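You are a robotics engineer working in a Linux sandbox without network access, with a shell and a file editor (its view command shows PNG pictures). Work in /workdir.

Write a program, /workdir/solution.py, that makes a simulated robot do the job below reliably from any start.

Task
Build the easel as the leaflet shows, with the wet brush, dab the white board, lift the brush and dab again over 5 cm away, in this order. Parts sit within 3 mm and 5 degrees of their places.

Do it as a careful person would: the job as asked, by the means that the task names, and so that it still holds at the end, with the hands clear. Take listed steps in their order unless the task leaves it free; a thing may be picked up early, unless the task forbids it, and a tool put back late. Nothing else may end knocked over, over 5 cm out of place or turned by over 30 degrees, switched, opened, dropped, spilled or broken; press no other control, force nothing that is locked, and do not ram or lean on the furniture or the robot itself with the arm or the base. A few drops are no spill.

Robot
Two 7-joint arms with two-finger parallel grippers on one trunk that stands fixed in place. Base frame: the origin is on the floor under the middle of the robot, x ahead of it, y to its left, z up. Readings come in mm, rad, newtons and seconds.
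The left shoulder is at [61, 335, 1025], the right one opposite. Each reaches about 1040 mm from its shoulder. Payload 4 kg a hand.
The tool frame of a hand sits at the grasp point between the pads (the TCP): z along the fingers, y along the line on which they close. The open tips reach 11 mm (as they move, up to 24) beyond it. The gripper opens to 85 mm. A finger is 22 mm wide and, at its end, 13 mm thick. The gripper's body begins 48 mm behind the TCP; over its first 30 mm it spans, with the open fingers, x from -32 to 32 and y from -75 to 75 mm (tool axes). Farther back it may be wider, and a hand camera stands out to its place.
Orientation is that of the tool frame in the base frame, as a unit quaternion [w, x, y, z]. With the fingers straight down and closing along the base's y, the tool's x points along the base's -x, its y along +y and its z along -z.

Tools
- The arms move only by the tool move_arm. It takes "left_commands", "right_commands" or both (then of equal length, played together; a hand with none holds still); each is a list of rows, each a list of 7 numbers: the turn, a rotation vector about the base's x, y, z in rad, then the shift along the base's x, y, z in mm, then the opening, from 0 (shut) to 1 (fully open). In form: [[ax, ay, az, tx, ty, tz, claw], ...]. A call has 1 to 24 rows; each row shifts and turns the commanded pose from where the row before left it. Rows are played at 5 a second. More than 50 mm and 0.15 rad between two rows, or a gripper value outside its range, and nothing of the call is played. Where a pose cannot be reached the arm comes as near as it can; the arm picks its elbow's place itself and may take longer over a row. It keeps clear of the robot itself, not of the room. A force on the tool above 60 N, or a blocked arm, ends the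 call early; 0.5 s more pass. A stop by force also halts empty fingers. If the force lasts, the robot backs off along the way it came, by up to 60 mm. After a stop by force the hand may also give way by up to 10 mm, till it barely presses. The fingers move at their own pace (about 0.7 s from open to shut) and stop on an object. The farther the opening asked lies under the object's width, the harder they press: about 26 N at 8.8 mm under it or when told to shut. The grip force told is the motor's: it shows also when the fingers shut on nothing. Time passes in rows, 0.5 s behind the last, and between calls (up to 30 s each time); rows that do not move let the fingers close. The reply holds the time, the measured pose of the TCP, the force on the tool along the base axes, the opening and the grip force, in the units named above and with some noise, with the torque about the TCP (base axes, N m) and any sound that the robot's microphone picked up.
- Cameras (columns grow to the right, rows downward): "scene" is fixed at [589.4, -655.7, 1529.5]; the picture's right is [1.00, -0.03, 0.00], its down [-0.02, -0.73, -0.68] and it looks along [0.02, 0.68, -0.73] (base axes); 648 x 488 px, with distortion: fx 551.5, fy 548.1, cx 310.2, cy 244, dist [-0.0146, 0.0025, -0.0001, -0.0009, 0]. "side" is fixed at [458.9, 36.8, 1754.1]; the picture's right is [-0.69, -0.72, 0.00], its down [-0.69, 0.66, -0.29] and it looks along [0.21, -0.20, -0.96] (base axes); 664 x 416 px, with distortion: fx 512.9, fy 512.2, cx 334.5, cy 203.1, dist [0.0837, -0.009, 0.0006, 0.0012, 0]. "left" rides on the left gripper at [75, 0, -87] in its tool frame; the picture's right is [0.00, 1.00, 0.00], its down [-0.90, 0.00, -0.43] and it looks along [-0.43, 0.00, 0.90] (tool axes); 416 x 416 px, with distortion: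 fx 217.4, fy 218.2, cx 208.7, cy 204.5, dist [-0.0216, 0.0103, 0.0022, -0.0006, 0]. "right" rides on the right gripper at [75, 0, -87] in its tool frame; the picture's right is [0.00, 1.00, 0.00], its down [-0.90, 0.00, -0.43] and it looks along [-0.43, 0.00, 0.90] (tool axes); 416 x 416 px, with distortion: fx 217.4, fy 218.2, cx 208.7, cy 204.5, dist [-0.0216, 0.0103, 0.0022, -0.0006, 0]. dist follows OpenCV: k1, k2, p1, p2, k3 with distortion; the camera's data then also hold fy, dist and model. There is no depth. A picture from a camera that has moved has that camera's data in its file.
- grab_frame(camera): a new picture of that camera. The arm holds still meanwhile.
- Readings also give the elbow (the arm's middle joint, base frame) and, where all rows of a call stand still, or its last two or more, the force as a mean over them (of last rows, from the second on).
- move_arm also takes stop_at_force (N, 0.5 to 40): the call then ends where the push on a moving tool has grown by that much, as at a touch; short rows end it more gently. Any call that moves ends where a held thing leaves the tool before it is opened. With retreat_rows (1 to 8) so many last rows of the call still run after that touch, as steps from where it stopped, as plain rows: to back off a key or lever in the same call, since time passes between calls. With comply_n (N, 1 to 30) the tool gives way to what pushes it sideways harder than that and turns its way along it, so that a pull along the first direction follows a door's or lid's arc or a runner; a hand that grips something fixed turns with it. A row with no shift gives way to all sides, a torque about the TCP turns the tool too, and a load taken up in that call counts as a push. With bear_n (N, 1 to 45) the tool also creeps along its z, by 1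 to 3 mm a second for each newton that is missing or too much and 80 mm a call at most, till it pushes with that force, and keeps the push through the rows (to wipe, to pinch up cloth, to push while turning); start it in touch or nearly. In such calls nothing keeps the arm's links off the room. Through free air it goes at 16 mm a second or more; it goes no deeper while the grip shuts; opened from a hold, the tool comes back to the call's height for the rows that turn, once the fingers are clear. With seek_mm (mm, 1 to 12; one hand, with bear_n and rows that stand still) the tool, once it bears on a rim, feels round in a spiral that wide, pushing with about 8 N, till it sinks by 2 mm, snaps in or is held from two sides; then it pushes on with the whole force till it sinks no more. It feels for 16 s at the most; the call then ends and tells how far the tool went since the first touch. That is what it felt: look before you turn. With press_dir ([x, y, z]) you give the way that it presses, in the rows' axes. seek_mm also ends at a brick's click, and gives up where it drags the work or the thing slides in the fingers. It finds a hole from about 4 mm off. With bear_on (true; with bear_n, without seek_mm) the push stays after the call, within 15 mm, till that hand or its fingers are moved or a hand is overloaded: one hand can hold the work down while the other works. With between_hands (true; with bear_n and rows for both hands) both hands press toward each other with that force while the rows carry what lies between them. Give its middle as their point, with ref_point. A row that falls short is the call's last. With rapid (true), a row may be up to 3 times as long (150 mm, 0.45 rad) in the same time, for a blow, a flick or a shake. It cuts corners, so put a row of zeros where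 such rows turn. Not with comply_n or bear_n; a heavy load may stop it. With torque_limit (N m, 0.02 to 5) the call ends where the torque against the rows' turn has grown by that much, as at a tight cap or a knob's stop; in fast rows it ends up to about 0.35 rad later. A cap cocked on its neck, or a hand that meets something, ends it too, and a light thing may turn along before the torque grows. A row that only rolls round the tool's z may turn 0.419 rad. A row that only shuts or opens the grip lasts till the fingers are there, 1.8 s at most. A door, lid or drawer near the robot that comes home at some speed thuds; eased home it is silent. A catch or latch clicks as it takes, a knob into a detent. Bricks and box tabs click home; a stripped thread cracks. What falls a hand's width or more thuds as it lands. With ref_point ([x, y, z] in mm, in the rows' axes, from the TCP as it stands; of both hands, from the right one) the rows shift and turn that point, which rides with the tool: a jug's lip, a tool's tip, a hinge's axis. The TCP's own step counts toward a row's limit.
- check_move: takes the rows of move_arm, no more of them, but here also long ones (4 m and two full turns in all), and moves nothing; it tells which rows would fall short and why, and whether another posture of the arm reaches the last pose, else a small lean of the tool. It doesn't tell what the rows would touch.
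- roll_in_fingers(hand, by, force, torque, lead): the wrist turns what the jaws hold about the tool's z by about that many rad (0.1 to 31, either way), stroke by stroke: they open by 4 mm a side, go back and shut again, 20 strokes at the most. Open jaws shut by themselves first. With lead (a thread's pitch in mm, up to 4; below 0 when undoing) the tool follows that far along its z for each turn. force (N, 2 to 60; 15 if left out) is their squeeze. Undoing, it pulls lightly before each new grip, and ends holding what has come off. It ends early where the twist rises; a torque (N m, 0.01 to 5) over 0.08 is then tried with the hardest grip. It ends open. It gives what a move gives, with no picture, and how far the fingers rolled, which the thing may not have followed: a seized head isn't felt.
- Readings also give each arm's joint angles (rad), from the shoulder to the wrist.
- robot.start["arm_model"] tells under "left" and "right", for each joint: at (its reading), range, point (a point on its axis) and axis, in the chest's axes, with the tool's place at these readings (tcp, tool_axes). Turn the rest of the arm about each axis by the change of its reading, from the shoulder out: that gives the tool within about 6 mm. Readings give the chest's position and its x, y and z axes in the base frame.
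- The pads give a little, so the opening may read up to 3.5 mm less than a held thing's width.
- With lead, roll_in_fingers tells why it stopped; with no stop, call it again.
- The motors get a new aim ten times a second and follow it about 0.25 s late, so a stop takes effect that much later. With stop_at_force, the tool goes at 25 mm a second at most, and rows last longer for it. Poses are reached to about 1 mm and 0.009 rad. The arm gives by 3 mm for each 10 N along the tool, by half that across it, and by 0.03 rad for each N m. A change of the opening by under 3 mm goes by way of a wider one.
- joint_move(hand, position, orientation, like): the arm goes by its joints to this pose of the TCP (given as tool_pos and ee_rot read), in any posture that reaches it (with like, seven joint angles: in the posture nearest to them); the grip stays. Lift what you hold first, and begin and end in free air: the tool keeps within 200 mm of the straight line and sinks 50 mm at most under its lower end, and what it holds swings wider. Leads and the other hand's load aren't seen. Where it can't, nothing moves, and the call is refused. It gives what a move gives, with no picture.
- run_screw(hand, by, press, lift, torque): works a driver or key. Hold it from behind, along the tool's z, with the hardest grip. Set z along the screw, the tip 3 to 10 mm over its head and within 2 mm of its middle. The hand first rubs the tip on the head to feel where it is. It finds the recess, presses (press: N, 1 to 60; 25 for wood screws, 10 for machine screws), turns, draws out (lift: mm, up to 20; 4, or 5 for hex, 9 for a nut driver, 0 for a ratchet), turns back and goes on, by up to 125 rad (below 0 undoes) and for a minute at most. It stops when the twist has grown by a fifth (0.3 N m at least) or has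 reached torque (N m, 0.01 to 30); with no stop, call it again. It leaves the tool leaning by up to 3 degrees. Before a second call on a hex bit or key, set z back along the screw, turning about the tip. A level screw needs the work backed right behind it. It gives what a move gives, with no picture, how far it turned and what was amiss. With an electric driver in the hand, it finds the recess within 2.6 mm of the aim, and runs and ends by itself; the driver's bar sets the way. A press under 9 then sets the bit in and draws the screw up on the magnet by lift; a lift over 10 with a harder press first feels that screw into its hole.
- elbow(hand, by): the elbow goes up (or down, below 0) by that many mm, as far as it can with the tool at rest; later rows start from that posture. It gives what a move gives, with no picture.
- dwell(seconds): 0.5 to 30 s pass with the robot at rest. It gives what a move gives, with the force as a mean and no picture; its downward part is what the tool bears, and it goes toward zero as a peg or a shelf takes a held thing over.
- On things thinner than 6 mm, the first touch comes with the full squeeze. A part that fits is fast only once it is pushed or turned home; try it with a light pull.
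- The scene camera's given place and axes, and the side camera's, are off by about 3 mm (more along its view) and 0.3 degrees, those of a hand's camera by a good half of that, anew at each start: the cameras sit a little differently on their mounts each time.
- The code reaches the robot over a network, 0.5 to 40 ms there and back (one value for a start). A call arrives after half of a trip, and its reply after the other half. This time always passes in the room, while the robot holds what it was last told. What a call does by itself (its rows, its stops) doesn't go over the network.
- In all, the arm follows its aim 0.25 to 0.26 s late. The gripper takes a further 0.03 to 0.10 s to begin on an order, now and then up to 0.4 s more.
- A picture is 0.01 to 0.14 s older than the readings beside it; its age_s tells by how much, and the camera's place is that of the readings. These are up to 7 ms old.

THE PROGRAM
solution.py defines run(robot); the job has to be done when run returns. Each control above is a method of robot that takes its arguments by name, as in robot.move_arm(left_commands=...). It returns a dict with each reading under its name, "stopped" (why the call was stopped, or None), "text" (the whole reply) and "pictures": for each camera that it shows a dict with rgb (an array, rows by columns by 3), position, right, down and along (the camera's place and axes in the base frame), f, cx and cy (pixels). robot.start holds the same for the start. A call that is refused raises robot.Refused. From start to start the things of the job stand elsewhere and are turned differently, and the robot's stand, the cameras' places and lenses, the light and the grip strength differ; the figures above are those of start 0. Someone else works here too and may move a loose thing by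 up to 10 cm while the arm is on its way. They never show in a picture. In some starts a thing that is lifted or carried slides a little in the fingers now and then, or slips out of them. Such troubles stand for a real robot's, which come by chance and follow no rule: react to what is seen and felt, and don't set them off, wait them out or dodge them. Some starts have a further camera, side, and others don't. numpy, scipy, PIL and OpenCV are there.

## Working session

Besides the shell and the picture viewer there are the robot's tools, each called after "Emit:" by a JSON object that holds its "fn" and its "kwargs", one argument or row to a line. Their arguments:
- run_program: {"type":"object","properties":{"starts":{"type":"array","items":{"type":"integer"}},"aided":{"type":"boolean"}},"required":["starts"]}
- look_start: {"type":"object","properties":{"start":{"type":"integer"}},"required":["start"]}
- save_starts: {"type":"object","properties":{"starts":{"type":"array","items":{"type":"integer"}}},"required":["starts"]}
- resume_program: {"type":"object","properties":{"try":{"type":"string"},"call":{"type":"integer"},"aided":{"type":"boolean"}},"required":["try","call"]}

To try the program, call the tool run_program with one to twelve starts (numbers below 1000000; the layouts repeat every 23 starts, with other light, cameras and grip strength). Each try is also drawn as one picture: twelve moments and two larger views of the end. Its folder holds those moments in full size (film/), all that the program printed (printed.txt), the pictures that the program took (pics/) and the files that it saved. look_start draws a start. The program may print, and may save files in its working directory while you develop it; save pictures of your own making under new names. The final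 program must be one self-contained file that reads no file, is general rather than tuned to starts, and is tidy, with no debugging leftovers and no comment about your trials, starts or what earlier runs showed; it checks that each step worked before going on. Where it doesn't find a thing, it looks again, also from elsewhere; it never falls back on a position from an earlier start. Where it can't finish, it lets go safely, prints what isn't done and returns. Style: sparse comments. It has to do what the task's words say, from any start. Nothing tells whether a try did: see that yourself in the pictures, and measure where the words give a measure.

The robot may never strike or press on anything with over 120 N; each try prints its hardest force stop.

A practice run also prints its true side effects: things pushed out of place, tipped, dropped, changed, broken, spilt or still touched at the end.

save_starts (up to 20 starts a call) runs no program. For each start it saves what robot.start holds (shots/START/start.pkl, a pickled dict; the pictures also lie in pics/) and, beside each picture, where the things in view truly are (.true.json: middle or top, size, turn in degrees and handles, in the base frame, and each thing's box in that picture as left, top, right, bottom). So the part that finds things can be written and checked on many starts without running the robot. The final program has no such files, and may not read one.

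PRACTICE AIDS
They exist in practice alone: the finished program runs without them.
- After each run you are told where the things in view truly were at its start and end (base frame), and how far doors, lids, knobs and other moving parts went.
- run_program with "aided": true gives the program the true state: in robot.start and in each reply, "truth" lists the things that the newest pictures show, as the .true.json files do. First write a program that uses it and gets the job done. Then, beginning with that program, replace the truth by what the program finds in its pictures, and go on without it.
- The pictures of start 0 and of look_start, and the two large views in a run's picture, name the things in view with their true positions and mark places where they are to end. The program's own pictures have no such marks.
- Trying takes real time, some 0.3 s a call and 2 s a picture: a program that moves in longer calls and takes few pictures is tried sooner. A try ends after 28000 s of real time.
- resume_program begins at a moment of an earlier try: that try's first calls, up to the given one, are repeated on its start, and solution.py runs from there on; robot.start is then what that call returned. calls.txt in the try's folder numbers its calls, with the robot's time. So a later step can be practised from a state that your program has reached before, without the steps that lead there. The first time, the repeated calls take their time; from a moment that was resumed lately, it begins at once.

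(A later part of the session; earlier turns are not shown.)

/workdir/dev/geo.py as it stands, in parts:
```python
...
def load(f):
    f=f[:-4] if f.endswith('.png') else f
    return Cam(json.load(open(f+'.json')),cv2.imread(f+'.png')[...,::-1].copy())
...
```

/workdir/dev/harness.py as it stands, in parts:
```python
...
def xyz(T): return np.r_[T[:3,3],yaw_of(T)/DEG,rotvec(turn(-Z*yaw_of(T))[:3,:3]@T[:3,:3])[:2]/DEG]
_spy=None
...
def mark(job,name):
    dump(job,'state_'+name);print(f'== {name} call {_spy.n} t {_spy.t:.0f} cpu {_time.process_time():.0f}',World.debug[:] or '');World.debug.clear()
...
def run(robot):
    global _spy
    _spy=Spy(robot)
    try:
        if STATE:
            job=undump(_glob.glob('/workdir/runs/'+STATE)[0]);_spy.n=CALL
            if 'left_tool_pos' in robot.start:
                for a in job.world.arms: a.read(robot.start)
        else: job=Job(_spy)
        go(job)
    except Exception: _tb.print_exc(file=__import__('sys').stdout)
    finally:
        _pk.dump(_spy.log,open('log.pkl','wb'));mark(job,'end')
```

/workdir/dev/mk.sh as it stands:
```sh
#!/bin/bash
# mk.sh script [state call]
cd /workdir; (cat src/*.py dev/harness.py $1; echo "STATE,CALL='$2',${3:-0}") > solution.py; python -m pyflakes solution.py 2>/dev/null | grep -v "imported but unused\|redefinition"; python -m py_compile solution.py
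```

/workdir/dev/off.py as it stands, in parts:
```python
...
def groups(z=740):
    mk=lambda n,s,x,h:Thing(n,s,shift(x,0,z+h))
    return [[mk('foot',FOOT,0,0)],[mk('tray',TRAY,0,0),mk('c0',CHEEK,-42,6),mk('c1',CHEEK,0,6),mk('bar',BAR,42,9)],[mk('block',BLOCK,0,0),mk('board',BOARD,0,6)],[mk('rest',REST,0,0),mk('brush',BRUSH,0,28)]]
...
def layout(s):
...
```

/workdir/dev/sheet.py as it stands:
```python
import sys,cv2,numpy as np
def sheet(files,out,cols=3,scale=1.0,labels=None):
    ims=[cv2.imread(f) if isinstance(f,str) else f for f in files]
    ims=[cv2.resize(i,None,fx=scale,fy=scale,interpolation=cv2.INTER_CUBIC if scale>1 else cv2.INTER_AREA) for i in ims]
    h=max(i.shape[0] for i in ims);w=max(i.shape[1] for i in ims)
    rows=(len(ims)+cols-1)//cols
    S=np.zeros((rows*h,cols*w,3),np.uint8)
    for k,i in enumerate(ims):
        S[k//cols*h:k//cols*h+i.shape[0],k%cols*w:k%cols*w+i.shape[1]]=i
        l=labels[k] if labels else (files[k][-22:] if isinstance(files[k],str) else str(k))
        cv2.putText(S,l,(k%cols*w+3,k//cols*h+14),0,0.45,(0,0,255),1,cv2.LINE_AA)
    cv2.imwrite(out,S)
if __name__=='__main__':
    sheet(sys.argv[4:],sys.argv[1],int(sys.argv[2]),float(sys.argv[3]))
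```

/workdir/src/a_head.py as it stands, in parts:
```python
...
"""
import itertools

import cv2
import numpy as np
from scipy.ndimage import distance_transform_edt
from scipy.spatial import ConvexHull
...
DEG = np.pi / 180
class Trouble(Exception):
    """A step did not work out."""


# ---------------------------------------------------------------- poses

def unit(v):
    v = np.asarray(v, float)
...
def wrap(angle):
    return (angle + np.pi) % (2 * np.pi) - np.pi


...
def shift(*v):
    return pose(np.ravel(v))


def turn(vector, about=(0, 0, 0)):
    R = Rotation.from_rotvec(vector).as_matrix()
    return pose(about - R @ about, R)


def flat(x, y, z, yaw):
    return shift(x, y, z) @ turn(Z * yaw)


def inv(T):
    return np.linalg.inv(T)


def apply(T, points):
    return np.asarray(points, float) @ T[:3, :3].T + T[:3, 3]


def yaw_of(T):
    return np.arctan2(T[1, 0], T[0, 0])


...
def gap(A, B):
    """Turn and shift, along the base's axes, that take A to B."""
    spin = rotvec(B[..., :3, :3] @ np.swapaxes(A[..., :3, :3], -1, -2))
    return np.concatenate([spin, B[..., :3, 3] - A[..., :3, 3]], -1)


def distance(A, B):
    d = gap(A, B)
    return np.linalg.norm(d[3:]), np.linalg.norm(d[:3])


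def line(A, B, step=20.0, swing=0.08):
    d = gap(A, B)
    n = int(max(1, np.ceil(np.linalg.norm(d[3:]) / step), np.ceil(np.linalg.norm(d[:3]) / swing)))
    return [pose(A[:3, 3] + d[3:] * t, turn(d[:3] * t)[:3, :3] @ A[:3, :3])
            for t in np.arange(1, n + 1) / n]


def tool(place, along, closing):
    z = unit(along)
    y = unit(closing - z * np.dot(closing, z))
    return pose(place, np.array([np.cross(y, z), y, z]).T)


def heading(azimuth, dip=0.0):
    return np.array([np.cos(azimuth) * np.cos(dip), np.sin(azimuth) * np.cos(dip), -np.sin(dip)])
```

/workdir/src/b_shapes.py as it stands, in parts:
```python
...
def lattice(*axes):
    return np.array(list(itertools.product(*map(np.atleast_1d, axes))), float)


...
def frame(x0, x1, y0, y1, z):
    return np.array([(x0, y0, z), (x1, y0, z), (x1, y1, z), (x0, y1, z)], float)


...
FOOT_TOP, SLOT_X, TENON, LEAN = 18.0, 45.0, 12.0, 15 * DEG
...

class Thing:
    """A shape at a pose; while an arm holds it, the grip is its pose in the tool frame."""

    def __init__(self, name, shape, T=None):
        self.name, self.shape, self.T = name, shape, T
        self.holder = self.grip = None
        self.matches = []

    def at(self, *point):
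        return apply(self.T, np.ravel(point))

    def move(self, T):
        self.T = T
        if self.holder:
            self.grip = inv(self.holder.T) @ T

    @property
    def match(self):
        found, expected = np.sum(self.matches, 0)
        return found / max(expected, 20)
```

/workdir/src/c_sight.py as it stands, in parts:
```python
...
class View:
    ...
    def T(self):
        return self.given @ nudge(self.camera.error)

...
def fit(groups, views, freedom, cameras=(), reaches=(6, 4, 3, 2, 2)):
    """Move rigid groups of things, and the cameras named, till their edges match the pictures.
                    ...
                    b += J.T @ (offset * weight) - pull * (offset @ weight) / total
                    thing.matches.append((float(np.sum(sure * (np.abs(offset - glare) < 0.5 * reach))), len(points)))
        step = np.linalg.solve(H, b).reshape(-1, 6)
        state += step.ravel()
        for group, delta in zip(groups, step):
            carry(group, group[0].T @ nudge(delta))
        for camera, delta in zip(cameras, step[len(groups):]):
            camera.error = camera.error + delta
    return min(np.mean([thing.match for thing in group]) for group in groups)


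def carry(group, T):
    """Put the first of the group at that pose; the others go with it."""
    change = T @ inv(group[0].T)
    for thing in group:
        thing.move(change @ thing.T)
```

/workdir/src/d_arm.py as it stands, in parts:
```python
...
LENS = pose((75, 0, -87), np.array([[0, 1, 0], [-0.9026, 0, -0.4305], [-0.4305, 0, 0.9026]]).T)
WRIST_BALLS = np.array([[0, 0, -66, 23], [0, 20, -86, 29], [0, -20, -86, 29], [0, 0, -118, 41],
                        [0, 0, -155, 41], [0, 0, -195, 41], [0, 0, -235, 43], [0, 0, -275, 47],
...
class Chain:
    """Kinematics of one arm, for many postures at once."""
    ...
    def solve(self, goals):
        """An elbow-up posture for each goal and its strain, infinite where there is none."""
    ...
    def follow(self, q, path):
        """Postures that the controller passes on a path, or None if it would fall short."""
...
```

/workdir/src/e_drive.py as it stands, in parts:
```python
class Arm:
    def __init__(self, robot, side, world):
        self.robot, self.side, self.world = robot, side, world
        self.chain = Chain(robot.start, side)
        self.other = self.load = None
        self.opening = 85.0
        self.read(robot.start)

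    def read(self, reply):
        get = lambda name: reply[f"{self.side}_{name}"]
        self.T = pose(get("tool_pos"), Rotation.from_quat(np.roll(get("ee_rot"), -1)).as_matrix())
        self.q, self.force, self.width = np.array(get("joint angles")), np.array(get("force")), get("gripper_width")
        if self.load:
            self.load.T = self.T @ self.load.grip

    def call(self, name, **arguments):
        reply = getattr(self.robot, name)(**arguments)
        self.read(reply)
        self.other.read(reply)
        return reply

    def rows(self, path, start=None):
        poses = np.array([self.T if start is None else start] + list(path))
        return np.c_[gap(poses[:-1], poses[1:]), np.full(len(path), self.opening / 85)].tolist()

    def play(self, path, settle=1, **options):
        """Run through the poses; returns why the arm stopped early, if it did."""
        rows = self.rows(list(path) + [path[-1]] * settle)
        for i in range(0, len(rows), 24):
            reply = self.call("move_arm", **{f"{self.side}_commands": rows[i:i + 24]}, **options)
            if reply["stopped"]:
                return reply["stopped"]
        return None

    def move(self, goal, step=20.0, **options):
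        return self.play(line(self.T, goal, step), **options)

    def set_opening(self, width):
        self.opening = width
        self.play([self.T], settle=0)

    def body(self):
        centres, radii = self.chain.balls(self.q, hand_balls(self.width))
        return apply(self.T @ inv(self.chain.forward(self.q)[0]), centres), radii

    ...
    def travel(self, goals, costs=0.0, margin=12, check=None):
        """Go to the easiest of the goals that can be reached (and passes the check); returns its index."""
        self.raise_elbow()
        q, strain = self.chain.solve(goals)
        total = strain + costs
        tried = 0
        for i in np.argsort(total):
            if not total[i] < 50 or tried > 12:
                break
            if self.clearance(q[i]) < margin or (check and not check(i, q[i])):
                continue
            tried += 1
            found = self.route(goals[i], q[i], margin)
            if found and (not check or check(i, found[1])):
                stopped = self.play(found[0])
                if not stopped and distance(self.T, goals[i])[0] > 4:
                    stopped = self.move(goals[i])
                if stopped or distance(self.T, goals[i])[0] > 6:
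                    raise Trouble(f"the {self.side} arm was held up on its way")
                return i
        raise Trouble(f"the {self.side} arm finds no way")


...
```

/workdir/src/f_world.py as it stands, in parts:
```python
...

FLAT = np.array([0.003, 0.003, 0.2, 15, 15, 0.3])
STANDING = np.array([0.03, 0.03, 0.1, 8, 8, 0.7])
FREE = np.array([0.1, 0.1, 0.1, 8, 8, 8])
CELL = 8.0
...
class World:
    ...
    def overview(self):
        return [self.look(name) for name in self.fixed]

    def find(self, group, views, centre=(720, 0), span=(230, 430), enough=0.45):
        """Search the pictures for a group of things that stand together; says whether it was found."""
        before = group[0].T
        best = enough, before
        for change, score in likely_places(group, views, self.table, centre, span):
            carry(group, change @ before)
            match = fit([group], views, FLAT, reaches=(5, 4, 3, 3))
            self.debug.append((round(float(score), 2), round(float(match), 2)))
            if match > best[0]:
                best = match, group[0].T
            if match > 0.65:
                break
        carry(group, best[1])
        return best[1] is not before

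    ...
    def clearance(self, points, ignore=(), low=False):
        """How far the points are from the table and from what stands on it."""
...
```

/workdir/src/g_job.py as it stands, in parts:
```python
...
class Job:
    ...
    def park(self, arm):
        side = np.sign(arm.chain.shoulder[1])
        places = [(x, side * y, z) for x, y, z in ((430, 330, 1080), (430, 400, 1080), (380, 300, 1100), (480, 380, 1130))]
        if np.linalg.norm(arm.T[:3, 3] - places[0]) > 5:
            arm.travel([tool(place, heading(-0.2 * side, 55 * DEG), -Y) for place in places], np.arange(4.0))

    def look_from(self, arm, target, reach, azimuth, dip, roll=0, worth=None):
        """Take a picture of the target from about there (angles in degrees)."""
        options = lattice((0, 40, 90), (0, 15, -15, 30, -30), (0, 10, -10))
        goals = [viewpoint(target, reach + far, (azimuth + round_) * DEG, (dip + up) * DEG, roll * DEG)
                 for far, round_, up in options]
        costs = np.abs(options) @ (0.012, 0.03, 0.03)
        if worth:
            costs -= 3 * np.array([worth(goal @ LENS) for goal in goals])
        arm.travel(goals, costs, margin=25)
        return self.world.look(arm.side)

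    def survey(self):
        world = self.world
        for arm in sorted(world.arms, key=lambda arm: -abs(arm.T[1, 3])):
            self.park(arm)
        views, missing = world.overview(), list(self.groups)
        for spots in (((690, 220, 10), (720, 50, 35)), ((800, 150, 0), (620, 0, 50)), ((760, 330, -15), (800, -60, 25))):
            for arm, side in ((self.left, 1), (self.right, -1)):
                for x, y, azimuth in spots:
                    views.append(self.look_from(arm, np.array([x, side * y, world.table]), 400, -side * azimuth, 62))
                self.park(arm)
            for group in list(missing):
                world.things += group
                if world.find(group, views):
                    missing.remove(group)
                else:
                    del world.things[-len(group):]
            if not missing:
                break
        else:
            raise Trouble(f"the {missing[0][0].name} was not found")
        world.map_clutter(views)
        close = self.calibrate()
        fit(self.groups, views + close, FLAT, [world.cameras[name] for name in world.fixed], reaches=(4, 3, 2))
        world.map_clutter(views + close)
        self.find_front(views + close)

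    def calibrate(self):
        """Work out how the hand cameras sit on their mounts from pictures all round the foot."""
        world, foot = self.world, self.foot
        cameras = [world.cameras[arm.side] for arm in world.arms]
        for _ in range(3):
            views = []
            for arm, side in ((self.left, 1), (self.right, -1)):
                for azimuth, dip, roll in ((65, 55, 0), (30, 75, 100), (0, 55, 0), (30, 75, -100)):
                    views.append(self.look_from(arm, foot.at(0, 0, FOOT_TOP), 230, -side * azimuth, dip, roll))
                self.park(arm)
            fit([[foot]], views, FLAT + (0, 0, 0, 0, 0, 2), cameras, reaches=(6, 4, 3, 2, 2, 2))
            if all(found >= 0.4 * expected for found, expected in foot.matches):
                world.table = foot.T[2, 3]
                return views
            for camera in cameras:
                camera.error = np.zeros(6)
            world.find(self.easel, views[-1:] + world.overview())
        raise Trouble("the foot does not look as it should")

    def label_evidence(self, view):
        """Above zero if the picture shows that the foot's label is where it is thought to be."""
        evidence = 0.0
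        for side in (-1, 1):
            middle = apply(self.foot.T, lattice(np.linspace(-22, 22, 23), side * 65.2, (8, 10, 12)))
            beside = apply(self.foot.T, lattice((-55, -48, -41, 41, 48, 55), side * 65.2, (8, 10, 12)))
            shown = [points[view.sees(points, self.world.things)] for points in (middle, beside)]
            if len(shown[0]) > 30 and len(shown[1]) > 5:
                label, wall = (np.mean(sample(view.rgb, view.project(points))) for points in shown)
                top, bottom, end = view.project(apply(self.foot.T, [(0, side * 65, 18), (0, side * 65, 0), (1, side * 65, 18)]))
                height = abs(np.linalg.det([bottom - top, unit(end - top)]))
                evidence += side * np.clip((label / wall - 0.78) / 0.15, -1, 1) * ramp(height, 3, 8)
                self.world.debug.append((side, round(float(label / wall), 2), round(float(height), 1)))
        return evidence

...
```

Emit:
{"fn": "resume_program", "kwargs": {
  "try": "013_start16",
  "call": 69,
  "aided": true
}}

```text
start 16: the program ran to its end; ended at 263 s after 88 calls; force stops 0; side effects: easel cheek0 is still touched; picture: runs/014_start16/film.png
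truly, at the start (base frame, mm): easel foot middle [641.0, 61.0, 752.0], turned -105.0 degrees; easel cheek middle [655.0, 303.0, 827.0], turned -87.0 degrees; easel cheek middle [657.0, 261.0, 827.0], turned -87.0 degrees; cross bar middle [658.0, 219.0, 764.0], turned 3.0 degrees; white board middle [831.0, -15.0, 848.0], turned -56.0 degrees; wet brush middle [604.0, -136.0, 768.0], turned -100.0 degrees; brush rest middle [604.0, -136.0, 755.0], turned -100.0 degrees; easel parts holder middle [656.0, 261.0, 749.0], turned -87.0 degrees; grey joint bracket middle [625.0, -350.0, 756.0], turned -90.0 degrees; mini canvas middle [650.0, 485.0, 748.0], turned -85.0 degrees; mixing slab middle [745.0, -145.0, 746.0], turned -90.0 degrees
truly, at the end (base frame, mm): easel foot middle [641.0, 61.0, 752.0], turned -105.0 degrees; easel cheek middle [654.0, 105.0, 858.0], turned -105.0 degrees; easel cheek middle [657.0, 257.0, 827.0], turned -87.0 degrees; cross bar middle [658.0, 221.0, 764.0], turned 3.0 degrees; white board middle [831.0, -15.0, 848.0], turned -56.0 degrees; wet brush middle [604.0, -136.0, 768.0], turned -100.0 degrees; brush rest middle [604.0, -136.0, 755.0], turned -100.0 degrees; easel parts holder middle [656.0, 263.0, 749.0], turned -87.0 degrees; mixing slab middle [745.0, -145.0, 746.0], turned -90.0 degrees; white board holder middle [831.0, -15.0, 765.0], turned -56.0 degrees; grey joint bracket middle [625.0, -350.0, 756.0], turned -90.0 degrees; blue servo middle [735.0, -365.0, 760.0], turned -90.0 degrees; mini canvas middle [650.0, 485.0, 748.0], turned -85.0 degrees; paint set middle [760.0, 475.0, 749.0], turned -94.0 degrees; long link middle [844.0, -365.0, 790.0], turned -90.0 degrees; grey joint bracket middle [625.0, -435.0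, 756.0], turned -90.0 degrees
[ 0.52  0.66  0.17  1.83 -0.27  0.06  0.11]
0 [0.5 1.5 1.1 1.9 1.5 1.1 1.5 1.9 2.3 2.4 2.8 2.  2.4 2.7 2.3 1.9] [ 1.9 -0.9  1. ]
1 [-0.5 -0.9 -0.  -0.4  0.4 -0.   0.4  0.8 -0.   0.3 -0.3  0.1  0.5  0.9  0.5  0.1] [1.9 0.1 0.5]
2 [ 0.1  0.8  0.3  1.1  0.6  0.2  0.6  1.   0.1  0.6  1.  -0.   0.5 -0.2  0.2  1. ] [ 1.8 -0.6  0.9]
dwell [ 1.8 -0.7  0.9]
0 [ 1.88 -0.05  0.43] [0.27 0.64 0.21]
1 [1.47 0.02 0.55] [0.5  0.44 0.49]
2 [ 1.43 -0.07 -0.08] [0.51 0.3  0.53]
== end call 157 t 263 cpu 1
```

```bash
cd /workdir; cat > /tmp/x.py <<'E'
def go(job):
  for L in job.world.arms:
    p0=L.T[:3,3].copy();c=np.zeros(3)
    def mv(*steps,**k):
        nonlocal c
        c=c+np.sum(steps,0);r=L.call('move_arm',**{L.side+'_commands':[[0,0,0,*map(float,s),L.opening/85] for s in steps]+[[0]*6+[L.opening/85]]},**k);return L.T[:3,3]-p0-c
    print(L.q)
    for size in (1.5,3,6,20):
      E=[]
      for v in (X,-X,Y,-Y,Z,Z):
        E.append(mv(v*10+Z*0,-v*(10-size),0*v,0*v,-v*size))
      print(size,np.array(E).T.round(1).tolist())
E
dev/mk.sh /tmp/x.py '013*/state_seen.pkl' 69
```

```text
(no output)
```

Emit:
{"fn": "resume_program", "kwargs": {
  "try": "013_start16",
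  "call": 69,
  "aided": true
}}

```text
start 16: the program ran to its end; ended at 242 s after 48 calls; force stops 0; side effects: easel cheek0 is still touched; picture: runs/015_start16/film.png
truly, at the start (base frame, mm): easel foot middle [641.0, 61.0, 752.0], turned -105.0 degrees; easel cheek middle [655.0, 303.0, 827.0], turned -87.0 degrees; easel cheek middle [657.0, 261.0, 827.0], turned -87.0 degrees; cross bar middle [658.0, 219.0, 764.0], turned 3.0 degrees; white board middle [831.0, -15.0, 848.0], turned -56.0 degrees; wet brush middle [604.0, -136.0, 768.0], turned -100.0 degrees; brush rest middle [604.0, -136.0, 755.0], turned -100.0 degrees; easel parts holder middle [656.0, 261.0, 749.0], turned -87.0 degrees; grey joint bracket middle [625.0, -350.0, 756.0], turned -90.0 degrees; mini canvas middle [650.0, 485.0, 748.0], turned -85.0 degrees; mixing slab middle [745.0, -145.0, 746.0], turned -90.0 degrees
truly, at the end (base frame, mm): easel foot middle [641.0, 61.0, 752.0], turned -105.0 degrees; easel cheek middle [653.0, 105.0, 860.0], turned -105.0 degrees; easel cheek middle [657.0, 257.0, 827.0], turned -87.0 degrees; cross bar middle [658.0, 221.0, 764.0], turned 3.0 degrees; white board middle [831.0, -15.0, 848.0], turned -56.0 degrees; wet brush middle [604.0, -136.0, 768.0], turned -100.0 degrees; brush rest middle [604.0, -136.0, 755.0], turned -100.0 degrees; easel parts holder middle [656.0, 263.0, 749.0], turned -87.0 degrees; mixing slab middle [745.0, -145.0, 746.0], turned -90.0 degrees; white board holder middle [831.0, -15.0, 765.0], turned -56.0 degrees; grey joint bracket middle [625.0, -350.0, 756.0], turned -90.0 degrees; blue servo middle [735.0, -365.0, 760.0], turned -90.0 degrees; mini canvas middle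 [650.0, 485.0, 748.0], turned -85.0 degrees; paint set middle [760.0, 475.0, 749.0], turned -94.0 degrees; long link middle [844.0, -365.0, 790.0], turned -90.0 degrees; grey joint bracket middle [625.0, -435.0, 756.0], turned -90.0 degrees
[ 0.52  0.66  0.17  1.83 -0.27  0.06  0.11]
1.5 [[1.9, 1.3, 1.7, 2.6, 1.0, 1.3], [-0.6, 0.2, -0.1, 0.3, 0.0, 0.2], [1.1, -0.5, -0.5, 0.6, 1.2, 1.4]]
3 [[2.1, 1.5, 1.8, 1.6, 2.1, 1.8], [0.7, 0.6, 0.6, -0.7, 0.3, 0.3], [1.9, 0.5, 0.0, 0.3, 1.0, -0.1]]
6 [[2.7, 2.1, 1.1, 2.2, 2.3, 2.1], [-0.3, -0.2, 0.3, -1.2, -0.9, -0.5], [0.8, 0.8, 0.0, 1.1, 1.4, 0.3]]
20 [[1.3, 0.9, 0.5, 1.9, 1.4, 0.6], [0.9, 0.3, -0.6, -0.2, -0.1, -0.3], [1.0, 0.0, 0.9, 1.6, 1.2, 1.0]]
[ 0.43  1.03  0.5   1.83 -1.97  1.35  2.63]
1.5 [[0.6, 1.4, 1.4, 1.4, 1.1, 0.7], [0.9, 0.3, 0.6, -0.3, 0.3, 0.3], [0.0, 0.1, 0.7, 0.6, 0.2, 0.9]]
3 [[0.5, 0.9, 0.9, -0.2, 0.3, 0.7], [0.8, -0.6, -0.8, 0.1, 0.2, 0.1], [0.5, -0.1, 0.1, -0.1, 0.3, 0.7]]
6 [[1.1, 0.1, 1.0, 1.0, 0.2, 0.6], [0.5, 0.0, -0.4, 0.4, 0.8, 0.2], [0.5, -0.3, -0.9, -0.1, -0.1, -0.1]]
20 [[-0.2, 0.8, 0.9, -0.1, 0.9, 0.4], [0.6, 0.1, -0.5, 0.4, 0.3, 0.1], [-1.0, -0.7, -0.7, -1.0, -0.1, 0.6]]
== end call 117 t 242 cpu 1
```

```bash
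cd /workdir
python - <<'E'
p='/workdir/src/e_drive.py';s=open(p).read()
a=s.index("    def call(");b=s.index("    def move(")
s=s[:a]+'''    def call(self, name, **arguments):
        reply = getattr(self.robot, name)(**arguments)
        self.read(reply)
        self.other.read(reply)
        self.aim = self.T
        return reply

    def rows(self, path):
        poses = np.array([self.aim] + list(path))
        return np.c_[gap(poses[:-1], poses[1:]), np.full(len(path), self.opening / 85)].tolist()

    def play(self, path, settle=1, **options):
        """Run through the poses; returns why the arm stopped early, if it did."""
        rows = self.rows(list(path) + [path[-1]] * settle)
        for i in range(0, len(rows), 24):
            reply = self.call("move_arm", **{f"{self.side}_commands": rows[i:i + 24]}, **options)
            if reply["stopped"]:
                return reply["stopped"]
        # A small miss is mostly the motors' scatter, so only part of it is made up for.
        miss = gap(path[-1], self.T)
        if np.linalg.norm(miss[3:]) < 1.6 and np.linalg.norm(miss[:3]) < 0.02 and "bear_n" not in options:
            self.aim = shift(-0.6 * miss[3:]) @ self.T
        return None

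'''+s[b:]
s=s.replace("        self.read(robot.start)\n","        self.read(robot.start)\n        self.aim = self.T\n")
s=s.replace("return self.play(line(self.T, goal, step), **options)","return self.play(line(self.aim, goal, step), **options)")
s=s.replace("self.play([self.T], settle=0)","self.play([self.aim], settle=0)")
s=s.replace("distance(self.T, goals[i])[0] > 4:","distance(self.T, goals[i])[0] > 2:")
open(p,'w').write(s)
p='/workdir/dev/harness.py';s=open(p).read()
s=s.replace("for a in job.world.arms: a.read(robot.start)","for a in job.world.arms: a.read(robot.start);a.aim=getattr(a,'aim',a.T)")
open(p,'w').write(s)
E
cat > /tmp/x.py <<'E'
def go(job):
    w=job.world;foot=job.foot;L,R=job.left,job.right;ck=job.cheeks[0];G=ck.grip
    place=foot.T@shift(-SLOT_X,0,FOOT_TOP-TENON)
    def to(dx,dy,z,**k): return L.move(place@shift(dx,dy,z)@inv(ck.grip),**k)
    def look():
        V=[w.look('right'),w.look('left')];fit([[foot]],V,FLAT);fit([[ck]],V,FREE,reaches=(3,2,2));print('  look',xyz(foot.T)[:4],xyz(inv(G)@ck.grip))
    for dx,dy in((0,0),(1,0),(-1,0),(1.7,0),(-1.7,0),(0,1),(0,-1),(0,1.7),(0,-1.7)):
        to(dx,dy,20);to(dx,dy,16);a=xyz(inv(place)@ck.T)[:2]
        s=to(dx,dy,6,step=2,stop_at_force=9);print((dx,dy),a,bool(s),xyz(inv(place)@ck.T),L.force)
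        L.move(shift(0,0,12)@L.aim)
    look()
    for dx,dy in((2.5,0),(0,2.5),(-2,-2)):
        place=foot.T@shift(-SLOT_X,0,FOOT_TOP-TENON)
        to(dx,dy,20);to(dx,dy,14);t=_spy.t
        r=L.call('move_arm',left_commands=[[0]*7]*3,bear_n=10,seek_mm=4,press_dir=[0,0,-1]);print(r['text'][:260],_spy.t-t,xyz(inv(place)@ck.T),L.force)
        L.move(shift(0,0,20)@L.aim);look()
E
dev/mk.sh /tmp/x.py '013*/state_seen.pkl' 69
```

```text
(no output)
```

Emit:
{"fn": "resume_program", "kwargs": {
  "try": "013_start16",
  "call": 69,
  "aided": true
}}

```text
start 16: the program ran to its end; ended at 233 s after 56 calls; force stops 0; side effects: easel cheek0 is still touched; picture: runs/016_start16/film.png
truly, at the start (base frame, mm): easel foot middle [641.0, 61.0, 752.0], turned -105.0 degrees; easel cheek middle [655.0, 303.0, 827.0], turned -87.0 degrees; easel cheek middle [657.0, 261.0, 827.0], turned -87.0 degrees; cross bar middle [658.0, 219.0, 764.0], turned 3.0 degrees; white board middle [831.0, -15.0, 848.0], turned -56.0 degrees; wet brush middle [604.0, -136.0, 768.0], turned -100.0 degrees; brush rest middle [604.0, -136.0, 755.0], turned -100.0 degrees; easel parts holder middle [656.0, 261.0, 749.0], turned -87.0 degrees; grey joint bracket middle [625.0, -350.0, 756.0], turned -90.0 degrees; mini canvas middle [650.0, 485.0, 748.0], turned -85.0 degrees; mixing slab middle [745.0, -145.0, 746.0], turned -90.0 degrees
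truly, at the end (base frame, mm): easel foot middle [640.0, 62.0, 752.0], turned -105.0 degrees; easel cheek middle [653.0, 104.0, 847.0], turned -105.0 degrees; easel cheek middle [657.0, 257.0, 827.0], turned -87.0 degrees; cross bar middle [658.0, 221.0, 764.0], turned 3.0 degrees; white board middle [831.0, -15.0, 848.0], turned -56.0 degrees; wet brush middle [604.0, -136.0, 768.0], turned -100.0 degrees; brush rest middle [604.0, -136.0, 755.0], turned -100.0 degrees; easel parts holder middle [656.0, 263.0, 749.0], turned -87.0 degrees; mixing slab middle [745.0, -145.0, 746.0], turned -90.0 degrees; white board holder middle [831.0, -15.0, 765.0], turned -56.0 degrees; grey joint bracket middle [625.0, -350.0, 756.0], turned -90.0 degrees; blue servo middle [735.0, -365.0, 760.0], turned -90.0 degrees; mini canvas middle [650.0, 485.0, 748.0], turned -85.0 degrees; paint set middle [760.0, 475.0, 749.0], turned -94.0 degrees; long link middle [844.0, -365.0, 790.0], turned -90.0 degrees; grey joint bracket middle [625.0, -435.0, 756.0], turned -90.0 degrees
(0, 0) [-0.01  1.41] False [ 0.2  -0.    5.75 -0.06 -0.26 -0.08] [-0.4 -0.4  0.3]
(1, 0) [0.92 0.33] False [ 0.69  0.42  5.56  0.01 -0.12  0.52] [-2.3  1.  -1.3]
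(-1, 0) [-1.29 -0.33] False [ 0.11  0.08  6.29 -0.05  0.14 -0.4 ] [-1.  -2.7  0.8]
(1.7, 0) [ 2.65 -0.31] True [ 2.18  1.12 12.72 -0.2   0.36 -0.08] [-1.1  0.7  1.2]
(-1.7, 0) [-1.67  0.53] True [-1.33  1.27 12.92  0.05  0.46 -0.03] [-0.6  0.4  0.7]
(0, 1) [-0.23  1.12] False [ 0.02  0.45  6.07 -0.05 -0.05 -0.06] [-0.4 -0.6 -0.8]
(0, -1) [-0.08 -0.6 ] False [ 0.47 -0.31  5.61  0.03  0.33 -0.15] [ 0.8  1.6 -0.8]
(0, 1.7) [-0.79  1.37] False [ 0.35  0.64  6.25 -0.2  -0.25 -0.16] [-1.8  1.6  0.6]
(0, -1.7) [ 0.06 -1.32] False [-0.11 -0.24  6.4   0.06  0.32 -0.04] [ 2.1 -1.1  0.5]
  look [ 640.65   61.29  740.96 -104.8 ] [ 0.23  0.05 -0.15 -0.26  0.11 -0.17]
t: 210.4
left_tool_pos: [646.7, 107.5, 822.6]
left_ee_rot: [0.044, 0.945, -0.124, 0.299]
left_force: [0.6, -0.3, 0.3]
left_mean force: [-0.72, -0.26, 6.32]
left_moment: [-0.03, -0.05, 0.0]
left_gripper_width: 4.7
left_grasp_force: 38.2
left_joint angles: [0.45 6.200000000000017 [ 0.22 -0.15  0.48 -0.33  0.39 -0.75] [ 0.6 -0.3  0.3]
  look [ 640.54   61.36  741.26 -104.58] [ 0.37 -0.11  0.2  -0.02 -0.19 -0.16]
t: 223.5
left_tool_pos: [657.2, 113.9, 834.6]
left_ee_rot: [0.035, 0.945, -0.122, 0.303]
left_force: [-2.3, 1.8, 8.7]
left_mean force: [-0.74, -0.53, 7.45]
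left_moment: [0.13, 0.18, 0.01]
left_gripper_width: 5.3
left_grasp_force: 38.4
left_joint angles: [0.478 10.099999999999994 [-9.77  8.95 12.56  0.24  0.41  0.25] [-2.3  1.8  8.7]
  look [ 640.65   61.54  741.11 -104.62] [ 0.13 -0.43  0.18 -0.18 -0.26 -0.04]
t: 231.9
left_tool_pos: [645.7, 105.4, 822.6]
left_ee_rot: [0.033, 0.944, -0.126, 0.304]
left_force: [-0.4, 0.5, 1.5]
left_mean force: [-0.33, 0.34, 6.19]
left_moment: [-0.02, -0.09, -0.01]
left_gripper_width: 4.7
left_grasp_force: 38.1
left_joint angles: [0.5 5.300000000000011 [ 0.88 -0.3   0.73 -0.25  0.43  0.76] [-0.4  0.5  1.5]
  look [ 640.39   61.5   741.14 -104.49] [ 0.23 -0.38  0.06 -0.03 -0.29 -0.01]
== end call 125 t 233 cpu 2
```

```bash
cd /workdir
cat > /tmp/t.py <<'E'
exec(open('/workdir/dev/off.py').read())
for s in range(23):
    G,T=layout(s);st=pickle.load(open(f'shots/{s}/start.pkl','rb'));B=G[2][1].T;out=[]
    for side,sg in(('right',-1),('left',1)):
        ch=Chain(st,side);C=lattice((0,5,10,15,20,25),(15,30,45),(100,),(1,))
        goals=[B@turn(Z*sg*d*DEG)@tool((0,sg*70,z),heading(-sg*np.pi/2,f*DEG),r*sg*-X) for d,f,z,r in C]
        q,c=ch.solve(goals);out.append(c.reshape(6,-1).min(1).round(1))
    print(s,xyz(B)[[0,1,3]].round(),*out,ch.shoulder.round())
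E
python /tmp/t.py
```

```text
Traceback (most recent call last):
  File "/tmp/t.py", line 1, in <module>
    exec(open('/workdir/dev/off.py').read())
    ~~~~^^^^^^^^^^^^^^^^^^^^^^^^^^^^^^^^^^^^
  File "<string>", line 5, in <module>
  File "/workdir/src/h_hands.py", line 4
    def group_of(self, thing):
IndentationError: unexpected indent
```

```bash
cd /workdir; sed -i "s|^for f in sorted(glob.glob('/workdir/src/\*.py')): exec.*|open('/tmp/all.py','w').write(''.join(open(f).read() for f in sorted(glob.glob('/workdir/src/*.py'))));exec(compile(open('/tmp/all.py').read(),'/tmp/all.py','exec'))|" dev/off.py; python /tmp/t.py
```

```text
0 [ 841. -190.   -3.] [inf inf 3.4 0.5 0.1 0.1] [inf inf inf 3.3 0.8 0.4] [  61.  335. 1025.]
1 [839. -41.  -5.] [inf 1.7 0.4 0.2 0.1 0.1] [inf inf inf 1.6 0.4 0.2] [  59.  335. 1025.]
2 [ 809. -154.   -4.] [inf 0.7 0.2 0.1 0.1 0.1] [inf inf 2.8 0.6 0.3 0.2] [  56.  334. 1025.]
3 [ 824. -146.  -28.] [0.1 0.1 0.1 0.1 0.1 0.1] [inf inf inf inf inf inf] [  58.  335. 1024.]
4 [ 843. -146.   -8.] [inf 1.7 0.4 0.1 0.1 0.1] [inf inf inf inf 2.1 0.6] [  56.  334. 1025.]
5 [ 805. -140.    0.] [inf 2.4 0.4 0.1 0.1 0.1] [inf 2.8 0.6 0.3 0.1 0.1] [  56.  334. 1025.]
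6 [ 800. -193.    5.] [inf inf 3.6 0.5 0.1 0.1] [4.1 0.7 0.3 0.2 0.1 0.1] [  60.  335. 1025.]
7 [ 840. -238.  -21.] [0.4 0.1 0.1 0.1 0.1 0.1] [inf inf inf inf inf inf] [  56.  334. 1025.]
8 [ 823. -279.  -36.] [0.1 0.1 0.1 0.1 0.1 0.1] [inf inf inf inf inf inf] [  61.  335. 1025.]
9 [ 854. -189.   -3.] [inf inf inf 0.9 0.3 0.1] [inf inf inf inf 1.2 0.6] [  58.  335. 1025.]
10 [ 806. -225.  -18.] [0.1 0.1 0.1 0.1 0.1 0.1] [inf inf inf inf inf 4.8] [  59.  335. 1025.]
11 [ 818. -227.  -22.] [0.1 0.1 0.1 0.1 0.1 0.1] [inf inf inf inf inf inf] [  56.  333. 1025.]
12 [ 893. -163.   35.] [inf inf inf inf inf inf] [0.4 0.3 0.2 0.1 0.1 0. ] [  57.  334. 1025.]
13 [ 829. -160.    5.] [inf inf inf 2.7 0.4 0.1] [inf 2.2 0.6 0.3 0.2 0.1] [  57.  334. 1025.]
14 [816.  36.  -3.] [inf 0.8 0.3 0.1 0.1 0.1] [inf inf 1.1 0.3 0.1 0.1] [  62.  335. 1025.]
15 [ 847. -246.   -3.] [inf inf inf 1.8 0.3 0.1] [inf inf inf inf 2.  0.8] [  60.  335. 1025.]
16 [831. -15.  34.] [inf inf inf inf inf inf] [0.1 0.1 0.1 0.1 0.  0. ] [  56.  334. 1025.]
17 [ 819. -272.   16.] [inf inf inf inf inf inf] [1.1 0.6 0.4 0.3 0.2 0.1] [  57.  334. 1025.]
18 [ 850. -281.  -21.] [1.5 0.3 0.1 0.1 0.1 0.1] [inf inf inf inf inf inf] [  60.  335. 1025.]
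19 [ 844. -113.  -10.] [inf 0.7 0.2 0.1 0.1 0.1] [inf inf inf inf 4.  0.7] [  58.  335. 1025.]
20 [ 839. -179.    1.] [inf inf inf 1.4 0.3 0.1] [inf inf 3.8 0.8 0.4 0.3] [  60.  335. 1025.]
21 [ 804. -129.   15.] [inf inf inf inf 1.9 0.3] [0.3 0.1 0.1 0.1 0.1 0.1] [  56.  333. 1025.]
22 [ 871. -253.  -28.] [0.3 0.1 0.1 0.1 0.1 0.1] [inf inf inf inf inf inf] [  60.  335. 1025.]
```

```bash
cd /workdir; python - <<'E'
p='/workdir/src/c_sight.py';s=open(p).read()
s=s.replace("    return min(np.mean([thing.match for thing in group]) for group in groups)\n","""    return min(match(group) for group in groups)


def match(group):
    found, expected = np.sum([thing.matches for thing in group], (0, 1))
    return found / max(expected, 30)
""")
open(p,'w').write(s)
p='/workdir/src/b_shapes.py';s=open(p).read()
s=s[:s.index("\n    @property\n    def match")]
s=s.replace("from scipy","from scipy")
s=s.replace("class Thing:",'''# Places in the foot's frame. The bar's and the board's own x is their normal.
CHEEK_PLACES = [shift(x, 0, FOOT_TOP - TENON) for x in (-SLOT_X, SLOT_X)]
BAR_PLACE = flat(0, 30.25, FOOT_TOP - TENON + 62, np.pi / 2)
BOARD_PLACE = shift(0, -27.85, FOOT_TOP - TENON + 43) @ turn(-X * LEAN) @ turn(Z * np.pi / 2)

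# A way to hold a thing: its pose in the tool frame, the opening to come with, the place in the foot's
# frame, how unwelcome this way is, and how far the closing fingers turn the thing where it stands.
Hold = namedtuple("Hold", "grip width place cost twist", defaults=[0.0])


def cheek_holds(place):
    return [Hold(inv(tool((0, (z - 102) / 4, z), heading(np.pi / 2, dip * DEG), side * X)), 14, place,
                 abs(dip - 50) / 30 + (z - 78) / 30)
            for dip, z, side in lattice((65, 55, 45, 35), (78, 90), (1, -1))]


def bar_holds():
    return [Hold(inv(tool((0, way * off, 39), heading(way * np.pi / 2, dip * DEG), side * X)), 16,
                 BAR_PLACE @ turn(Z * flip), (90 - dip) / 40 + off / 40)
            for (dip, off), way, side, flip in itertools.product(
                ((90, 0), (80, 0), (80, 12), (70, 12), (70, 22), (60, 22)), (1, -1), (1, -1), (0, np.pi))]


def board_holds(way):
    """Holds from the side that lies toward way * y."""
    return [Hold(inv(tool((0, way * 72, z), heading(-way * np.pi / 2, dip * DEG), side * X)),
                 min(85, 22 + 3.6 * twist), BOARD_PLACE, (twist / 11) ** 2 + abs(z - 100) / 90 * (0.3 + twist / 10),
                 way * twist * DEG)
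            for (dip, z), twist, side in itertools.product(
                ((10, 110), (25, 100), (40, 100), (25, 150), (45, 160), (55, 195)), (0, 5, 10, 14, 18), (1, -1))]


class Thing:''')
open(p,'w').write(s)
p='/workdir/src/a_head.py';s=open(p).read()
s=s.replace("import itertools\n","import itertools\nfrom collections import namedtuple\n");open(p,'w').write(s)
p='/workdir/src/f_world.py';s=open(p).read()
s=s.replace("FLAT = np.array([0.003, 0.003, 0.2, 15, 15, 0.3])\nSTANDING = np.array([0.03, 0.03, 0.1, 8, 8, 0.7])\nFREE = np.array([0.1, 0.1, 0.1, 8, 8, 8])","""FLAT = np.array([1e-5, 1e-5, 0.2, 15, 15, 1e-3])
IN_SLOT = np.array([0.01, 0.06, 0.01, 0.7, 1.5, 0.3])
IN_HAND = np.array([0.15, 0.004, 0.004, 0.3, 10, 10])
FREE = np.array([0.1, 0.1, 0.1, 8, 8, 8])""")
s=s.replace("match = fit([group], views, FLAT, reaches=(5, 4, 3, 3))","share = fit([group], views, FLAT, reaches=(5, 4, 3, 3))").replace("round(float(match), 2)","round(float(share), 2)").replace("if match > best[0]:\n                best = match,","if share > best[0]:\n                best = share,").replace("if match > 0.65","if share > 0.6")
open(p,'w').write(s)
p='/workdir/src/g_job.py';s=open(p).read()
s=s.replace("if world.find(group, views):","if world.find(group, views, enough=0.33):")
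s=s.replace("""        fit(self.groups, views + close, FLAT, [world.cameras[name] for name in world.fixed], reaches=(4, 3, 2))
""","""        fit(self.groups, views + close, FLAT, [world.cameras[name] for name in world.fixed], reaches=(4, 3, 3))
        world.debug.append([round(match(g), 2) for g in self.groups])
        for group in [group for group in self.groups if match(group) < 0.45]:
            if not world.find(group, views + close):
                self.search(group, [], everywhere=True)
""")
s=s.replace("""                world.table = foot.T[2, 3]
""","""                for group in self.groups[1:]:
                    carry(group, shift(Z * (foot.T[2, 3] - world.table)) @ group[0].T)
                world.table = foot.T[2, 3]
""").replace("FLAT + (0, 0, 0, 0, 0, 2)","FLAT + (0, 0, 0, 0, 0, 3)")
s=s.replace("            world.find(self.easel, views[-1:] + world.overview())\n","            self.search(self.easel, views[-1:])\n")
s=s.replace("dip, roll=0, worth=None):","dip, roll=0):").replace("""        if worth:
            costs -= 3 * np.array([worth(goal @ LENS) for goal in goals])
""","")
s=s.replace("(label / wall - 0.78) / 0.15","(label / wall - 0.8) / 0.15").replace("                self.world.debug.append((side, round(float(label / wall), 2), round(float(height), 1)))\n","                if height > 3: self.world.debug.append((side, round(float(label / wall), 2), round(float(height), 1)))\n")
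s+='''
    def search(self, group, views, everywhere=False):
        """Find a group that is not where it was, from further places if need be."""
        world, was = self.world, group[0].T[:3, 3]
        print("   search", group[0].name)
        views = views + world.overview()
        if not everywhere and world.find(group, views, was[:2], (130, 130), 0.5):
            return
        for azimuth in (10, 45):
            for arm in world.arms:
                if not arm.load:
                    side = np.sign(arm.chain.shoulder[1])
                    views.append(self.look_from(arm, was + Z * 40, 420, -side * azimuth, 62))
                    self.park(arm)
            if world.find(group, views):
                return
        raise Trouble(f"the {group[0].name} was not found again")

    def stayed(self, group, views):
        """Whether the group still stands where it did; either way its pose is brought up to date."""
        before = group[0].T
        share = fit([group], views, FLAT)
        print("   stayed", group[0].name, round(share, 2), np.sum([t.matches for t in group], (0, 1))[1], xyz(inv(before) @ group[0].T)[:4])
        if share < 0.55:
            carry(group, before)
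            self.search(group, views)
        offset, angle = distance(before, group[0].T)
        return offset < 4 and angle < 3 * DEG

    def glance(self):
        """Check by the fixed cameras that nothing has been moved."""
        views = self.world.overview()
        for group in self.groups:
            before = group[0].T
            share = fit([group], views, FLAT, reaches=(3,))
            carry(group, before)
            self.world.debug.append(round(share, 2))
            if share < 0.4 and sum(n for thing in group for _, n in thing.matches) > 80:
                self.world.find(group, views, before[:2, 3], (130, 130), share + 0.2)
'''
open(p,'w').write(s)
E
cat > src/h_hands.py <<'E'

    # ------------------------------------------------------------ handling

    def group_of(self, thing):
        return next(group for group in self.groups if thing in group)

    def passable(self, arm, q, stops, **state):
        """The posture after straight moves through the stops, or None if they cannot be made."""
        for start, stop in zip(stops, stops[1:]):
            postures = None if q is None else arm.chain.follow(q, line(start, stop, 10))
            if postures is None or arm.clearance(postures, low=True, **state).min() < 1:
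                return None
            q = postures[-1]
        return q

    def reach_for(self, options, thing, lift):
        """Bring an open hand before the thing, for the easiest hold that serves here and at its place.

        The options are, for each arm, a list of holds.
        """
        def check(i, q):
            hold, pick, put, here = holds[i], picks[i], puts[i], thing.T
            q = self.passable(arm, q, [pick @ BACK, pick], width=hold.width)
            q = self.passable(arm, q, [pick, shift(Z * lift) @ pick], width=5, ignore=self.group_of(thing)[:1] + [thing])
            if q is None or hold.place is None:
                return q is not None
            thing.T = put @ hold.grip
            ends = [self.passable(arm, q_put[i], [put, put @ BACK], width=16),
                    self.passable(arm, q_put[i], [put, shift(thing.T[:3, 2] * 40) @ put], width=5, ignore=[thing])]
            thing.T = here
            return all(end is not None for end in ends)

        plans = []
        for arm, holds in options.items():
            picks = np.array([thing.T @ turn(Z * hold.twist) @ inv(hold.grip) for hold in holds])
            puts = np.array([pick if hold.place is None else self.foot.T @ hold.place @ inv(hold.grip)
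                             for hold, pick in zip(holds, picks)])
            q_put, strain = arm.chain.solve(puts)
            costs = [hold.cost for hold in holds] + strain + arm.chain.solve(picks)[1]
            plans += [(cost, arm, holds, picks, puts, q_put, np.where(costs < cost + 1, costs, np.inf))
                      for cost in costs.min() + np.array([0, 1.5, 6]) if np.isfinite(cost)]
        for _, arm, holds, picks, puts, q_put, costs in sorted(plans, key=lambda plan: plan[0]):
            arm.opening = max(hold.width for hold in holds)
            try:
                i = arm.travel(picks @ BACK, costs, margin=8, check=check)
            except NoWay:
                continue
            print("   hold", thing.name, arm.side, i, round(costs[i], 1), holds[i].twist / DEG, arm.q)
            return arm, holds[i]
        raise Trouble(f"the {thing.name} is out of reach")

    def settle_in_slot(self, thing, views):
        """Fit a part that may lean either way in its slot."""
        start, best = thing.T, (-1, None)
        for lean in (0, -0.08, 0.08):
            thing.T = start @ turn(Y * lean, Z * 6)
            best = max(best, (fit([[thing]], views, IN_SLOT, reaches=(4, 3, 2)), thing.T), key=lambda pair: pair[0])
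            if best[0] > 0.8:
                break
        thing.T = best[1]
        print("   slot", thing.name, round(best[0], 2), xyz(inv(start) @ thing.T))
        return best[0]

    def take(self, thing, options, lift, thickness, inspect):
        """Pick the thing out of its holder; returns the arm and the hold."""
        group = self.group_of(thing)
        for _ in range(5):
            views = inspect()
            if not self.stayed(group, views):
                continue
            for part in group[1:] if thing is not self.brush else ():
                self.settle_in_slot(part, views)
            arm, hold = self.reach_for(options(), thing, lift)
            if arm.opening != hold.width:
                arm.set_opening(hold.width)
            views.append(self.world.look(arm.side))
            if not self.stayed(group, views[-1:]):
                continue
            fit([[thing]], views, FREE / 4, reaches=(3, 2, 2))
            goal = thing.T @ turn(Z * hold.twist) @ inv(hold.grip)
            arm.move(goal @ BACK @ shift(Z * 15))
            blocked = arm.move(goal, stop_at_force=5)
            print("   approach", blocked, xyz(inv(goal) @ arm.T), arm.force)
            if not blocked:
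                arm.set_opening(0)
                print("   width", arm.width, arm.force)
                if abs(arm.width - thickness) < 2.5:
                    carry(group, thing.T @ turn(Z * hold.twist) @ inv(thing.T) @ group[0].T)
                    group.remove(thing)
                    arm.take_up(thing, hold.grip)
                    blocked = arm.move(shift(Z * lift) @ arm.aim, stop_at_force=15)
                    print("   lifted", blocked, arm.width, arm.force)
                    if blocked:
                        raise Trouble(f"the {thing.name} is stuck")
                    return arm, hold
                arm.set_opening(hold.width)
            arm.move(goal @ BACK)
        raise Trouble(f"the {thing.name} could not be picked up")

    def check_load(self, arm, views):
        """Measure how the thing sits in the fingers."""
        thing = arm.load
        if arm.width < 1.5:
            raise Trouble(f"the {thing.name} slipped out of the fingers")
        start, best = thing.T, (-1, None)
        for sink, spin in itertools.product((0, 8, 16), (0, -0.12, 0.12)):
            thing.move(shift(-Z * sink) @ turn(arm.T[:3, 1] * spin, arm.T[:3, 3]) @ start)
            best = max(best, (fit([[thing]], views, IN_HAND, reaches=(6, 4, 3, 2, 2)), thing.T), key=lambda pair: pair[0])
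            if best[0] > 0.6:
                break
        thing.move(best[1])
        print("   load", thing.name, round(best[0], 2), xyz(inv(start) @ thing.T), np.array(thing.matches).ravel().round())

    def seat(self, arm, place, depth, hover, watch):
        """Lower the held part into its place, where it sinks in by that depth, and let go."""
        thing, foot = arm.load, self.foot

        def tool_at(*offset):
            return foot.T @ place @ shift(offset) @ inv(thing.grip)

        def bring():
            stops = [tool_at(*hover), tool_at(0, 0, depth + 6), tool_at(0, 0, 0)]
            arm.travel(stops[:1], margin=8, check=lambda i, q: arm.chain.follow(q, stops[1:]) is not None)

        bring()
        views = watch()
        for aside in [(0, 0)] * 3 + [(1.4, 0), (-1.4, 0), (0, 1.4), (0, -1.4), (0, 0)]:
            views = [*(views or [self.world.look(arm.other.side)]), self.world.look(arm.side)]
            if not self.stayed(self.easel, views):
                self.park(arm.other)
                bring()
                views = watch()
                continue
            self.check_load(arm, views)
            views = None
            arm.play(line(arm.aim, tool_at(*aside, depth + 10)) + [tool_at(*aside, depth + 5)])
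            print("   above", xyz(inv(foot.T @ place) @ thing.T))
            stopped = arm.move(tool_at(*aside, -3), step=2, stop_at_force=9)
            height = apply(inv(foot.T @ place), thing.T[:3, 3])[2]
            print("   down", bool(stopped), xyz(inv(foot.T @ place) @ thing.T), arm.force)
            if height < depth / 2:
                break
            arm.move(tool_at(*hover))
        else:
            raise Trouble(f"the {thing.name} does not go into its place")
        stopped = arm.move(shift(-thing.T[:3, 2] * 8) @ arm.aim, step=1, stop_at_force=14)
        print("   home", bool(stopped), xyz(inv(foot.T @ place) @ thing.T), arm.force)
        self.let_go(arm, 16)
        thing.T = foot.T @ place
        self.easel.append(thing)

    def let_go(self, arm, width):
        arm.load.holder = arm.load.grip = None
        arm.load = None
        arm.set_opening(width)
        arm.move(arm.aim @ BACK)

    # ------------------------------------------------------------ building

    def azimuth(self, thing):
        """The direction of a thing's own y, in degrees."""
        return wrap(yaw_of(thing.T) + np.pi / 2) / DEG

    def inspect_tray(self):
        self.left.opening = 85
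        return [self.look_from(self.left, self.tray.at(-15, 0, 70), 250, self.azimuth(self.tray) - 40, 55)]

    def fit_cheek(self, cheek, place):
        self.glance()
        arm, hold = self.take(cheek, lambda: {self.left: cheek_holds(place)}, 30, 5, self.inspect_tray)
        watch = lambda: [self.look_from(arm.other, cheek.at(0, 0, 30), 220, self.azimuth(self.foot) + 85, 35)]
        self.seat(arm, place, TENON, (0, 0, 32), watch)
        self.verify(cheek, place, [self.world.look(a.side) for a in self.world.arms])
        self.park(arm.other)

    def fit_bar(self):
        self.glance()
        arm, hold = self.take(self.bar, lambda: {self.left: bar_holds()}, 30, 5, self.inspect_tray)
        watch = lambda: [self.look_from(arm.other, self.bar.at(0, 0, 0), 230, self.azimuth(self.foot) + 25, 35)]
        self.seat(arm, hold.place, 20, (0, 0, 40), watch)
        self.verify(self.bar, hold.place, [self.world.look(a.side) for a in self.world.arms])
        self.park(arm.other)
        self.park(arm)

    def verify(self, thing, place, views):
        self.stayed(self.easel, views)
        share = fit([[thing]], views, FREE / 2, reaches=(4, 3, 2, 2))
        print("   verify", thing.name, round(share, 2), xyz(inv(self.foot.T @ place) @ thing.T))
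E
python - <<'E'
p='/workdir/src/e_drive.py';s=open(p).read()
s=s.replace('''    def body(self):''','''    def take_up(self, thing, grip):
        """Note that the shut fingers hold the thing; they have drawn it into their middle plane."""
        self.load, thing.holder = thing, self
        thing.grip = shift((apply(inv(self.T), thing.T[:3, 3]) - grip[:3, 3]) * (1, 0, 1)) @ grip
        thing.T = self.T @ thing.grip

    def body(self):''')
s=s.replace('raise Trouble(f"the {self.side} arm finds no way")','raise NoWay(f"the {self.side} arm finds no way")')
open(p,'w').write(s)
p='/workdir/src/d_arm.py';s=open(p).read()
s=s.replace("WRIST_BALLS =","BACK = shift(0, 0, -60)\nWRIST_BALLS =",1);open(p,'w').write(s)
p='/workdir/src/a_head.py';s=open(p).read()
s=s.replace('''    """A step did not work out."""
''','''    """A step did not work out."""


class NoWay(Trouble):
    """An arm cannot get where it was asked to; it has not moved."""
''');open(p,'w').write(s)
E
cat > /tmp/x.py <<'E'
def go(job):
    job.survey();mark(job,'survey')
    for k in(0,1): job.fit_cheek(job.cheeks[k],CHEEK_PLACES[k]);mark(job,f'cheek{k}')
    arm,hold=job.take(job.bar,lambda:{job.left:bar_holds()},30,5,job.inspect_tray)
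    arm.travel([job.foot.T@hold.place@shift(0,0,40)@inv(job.bar.grip)],margin=8)
    for a,d,r in((25,35,230),(5,20,170)): job.look_from(job.right,job.bar.at(0,0,0),r,job.azimuth(job.foot)+a,d)
    job.world.look('left');mark(job,'barheld')
E
dev/mk.sh /tmp/x.py
```

```text
(no output)
```

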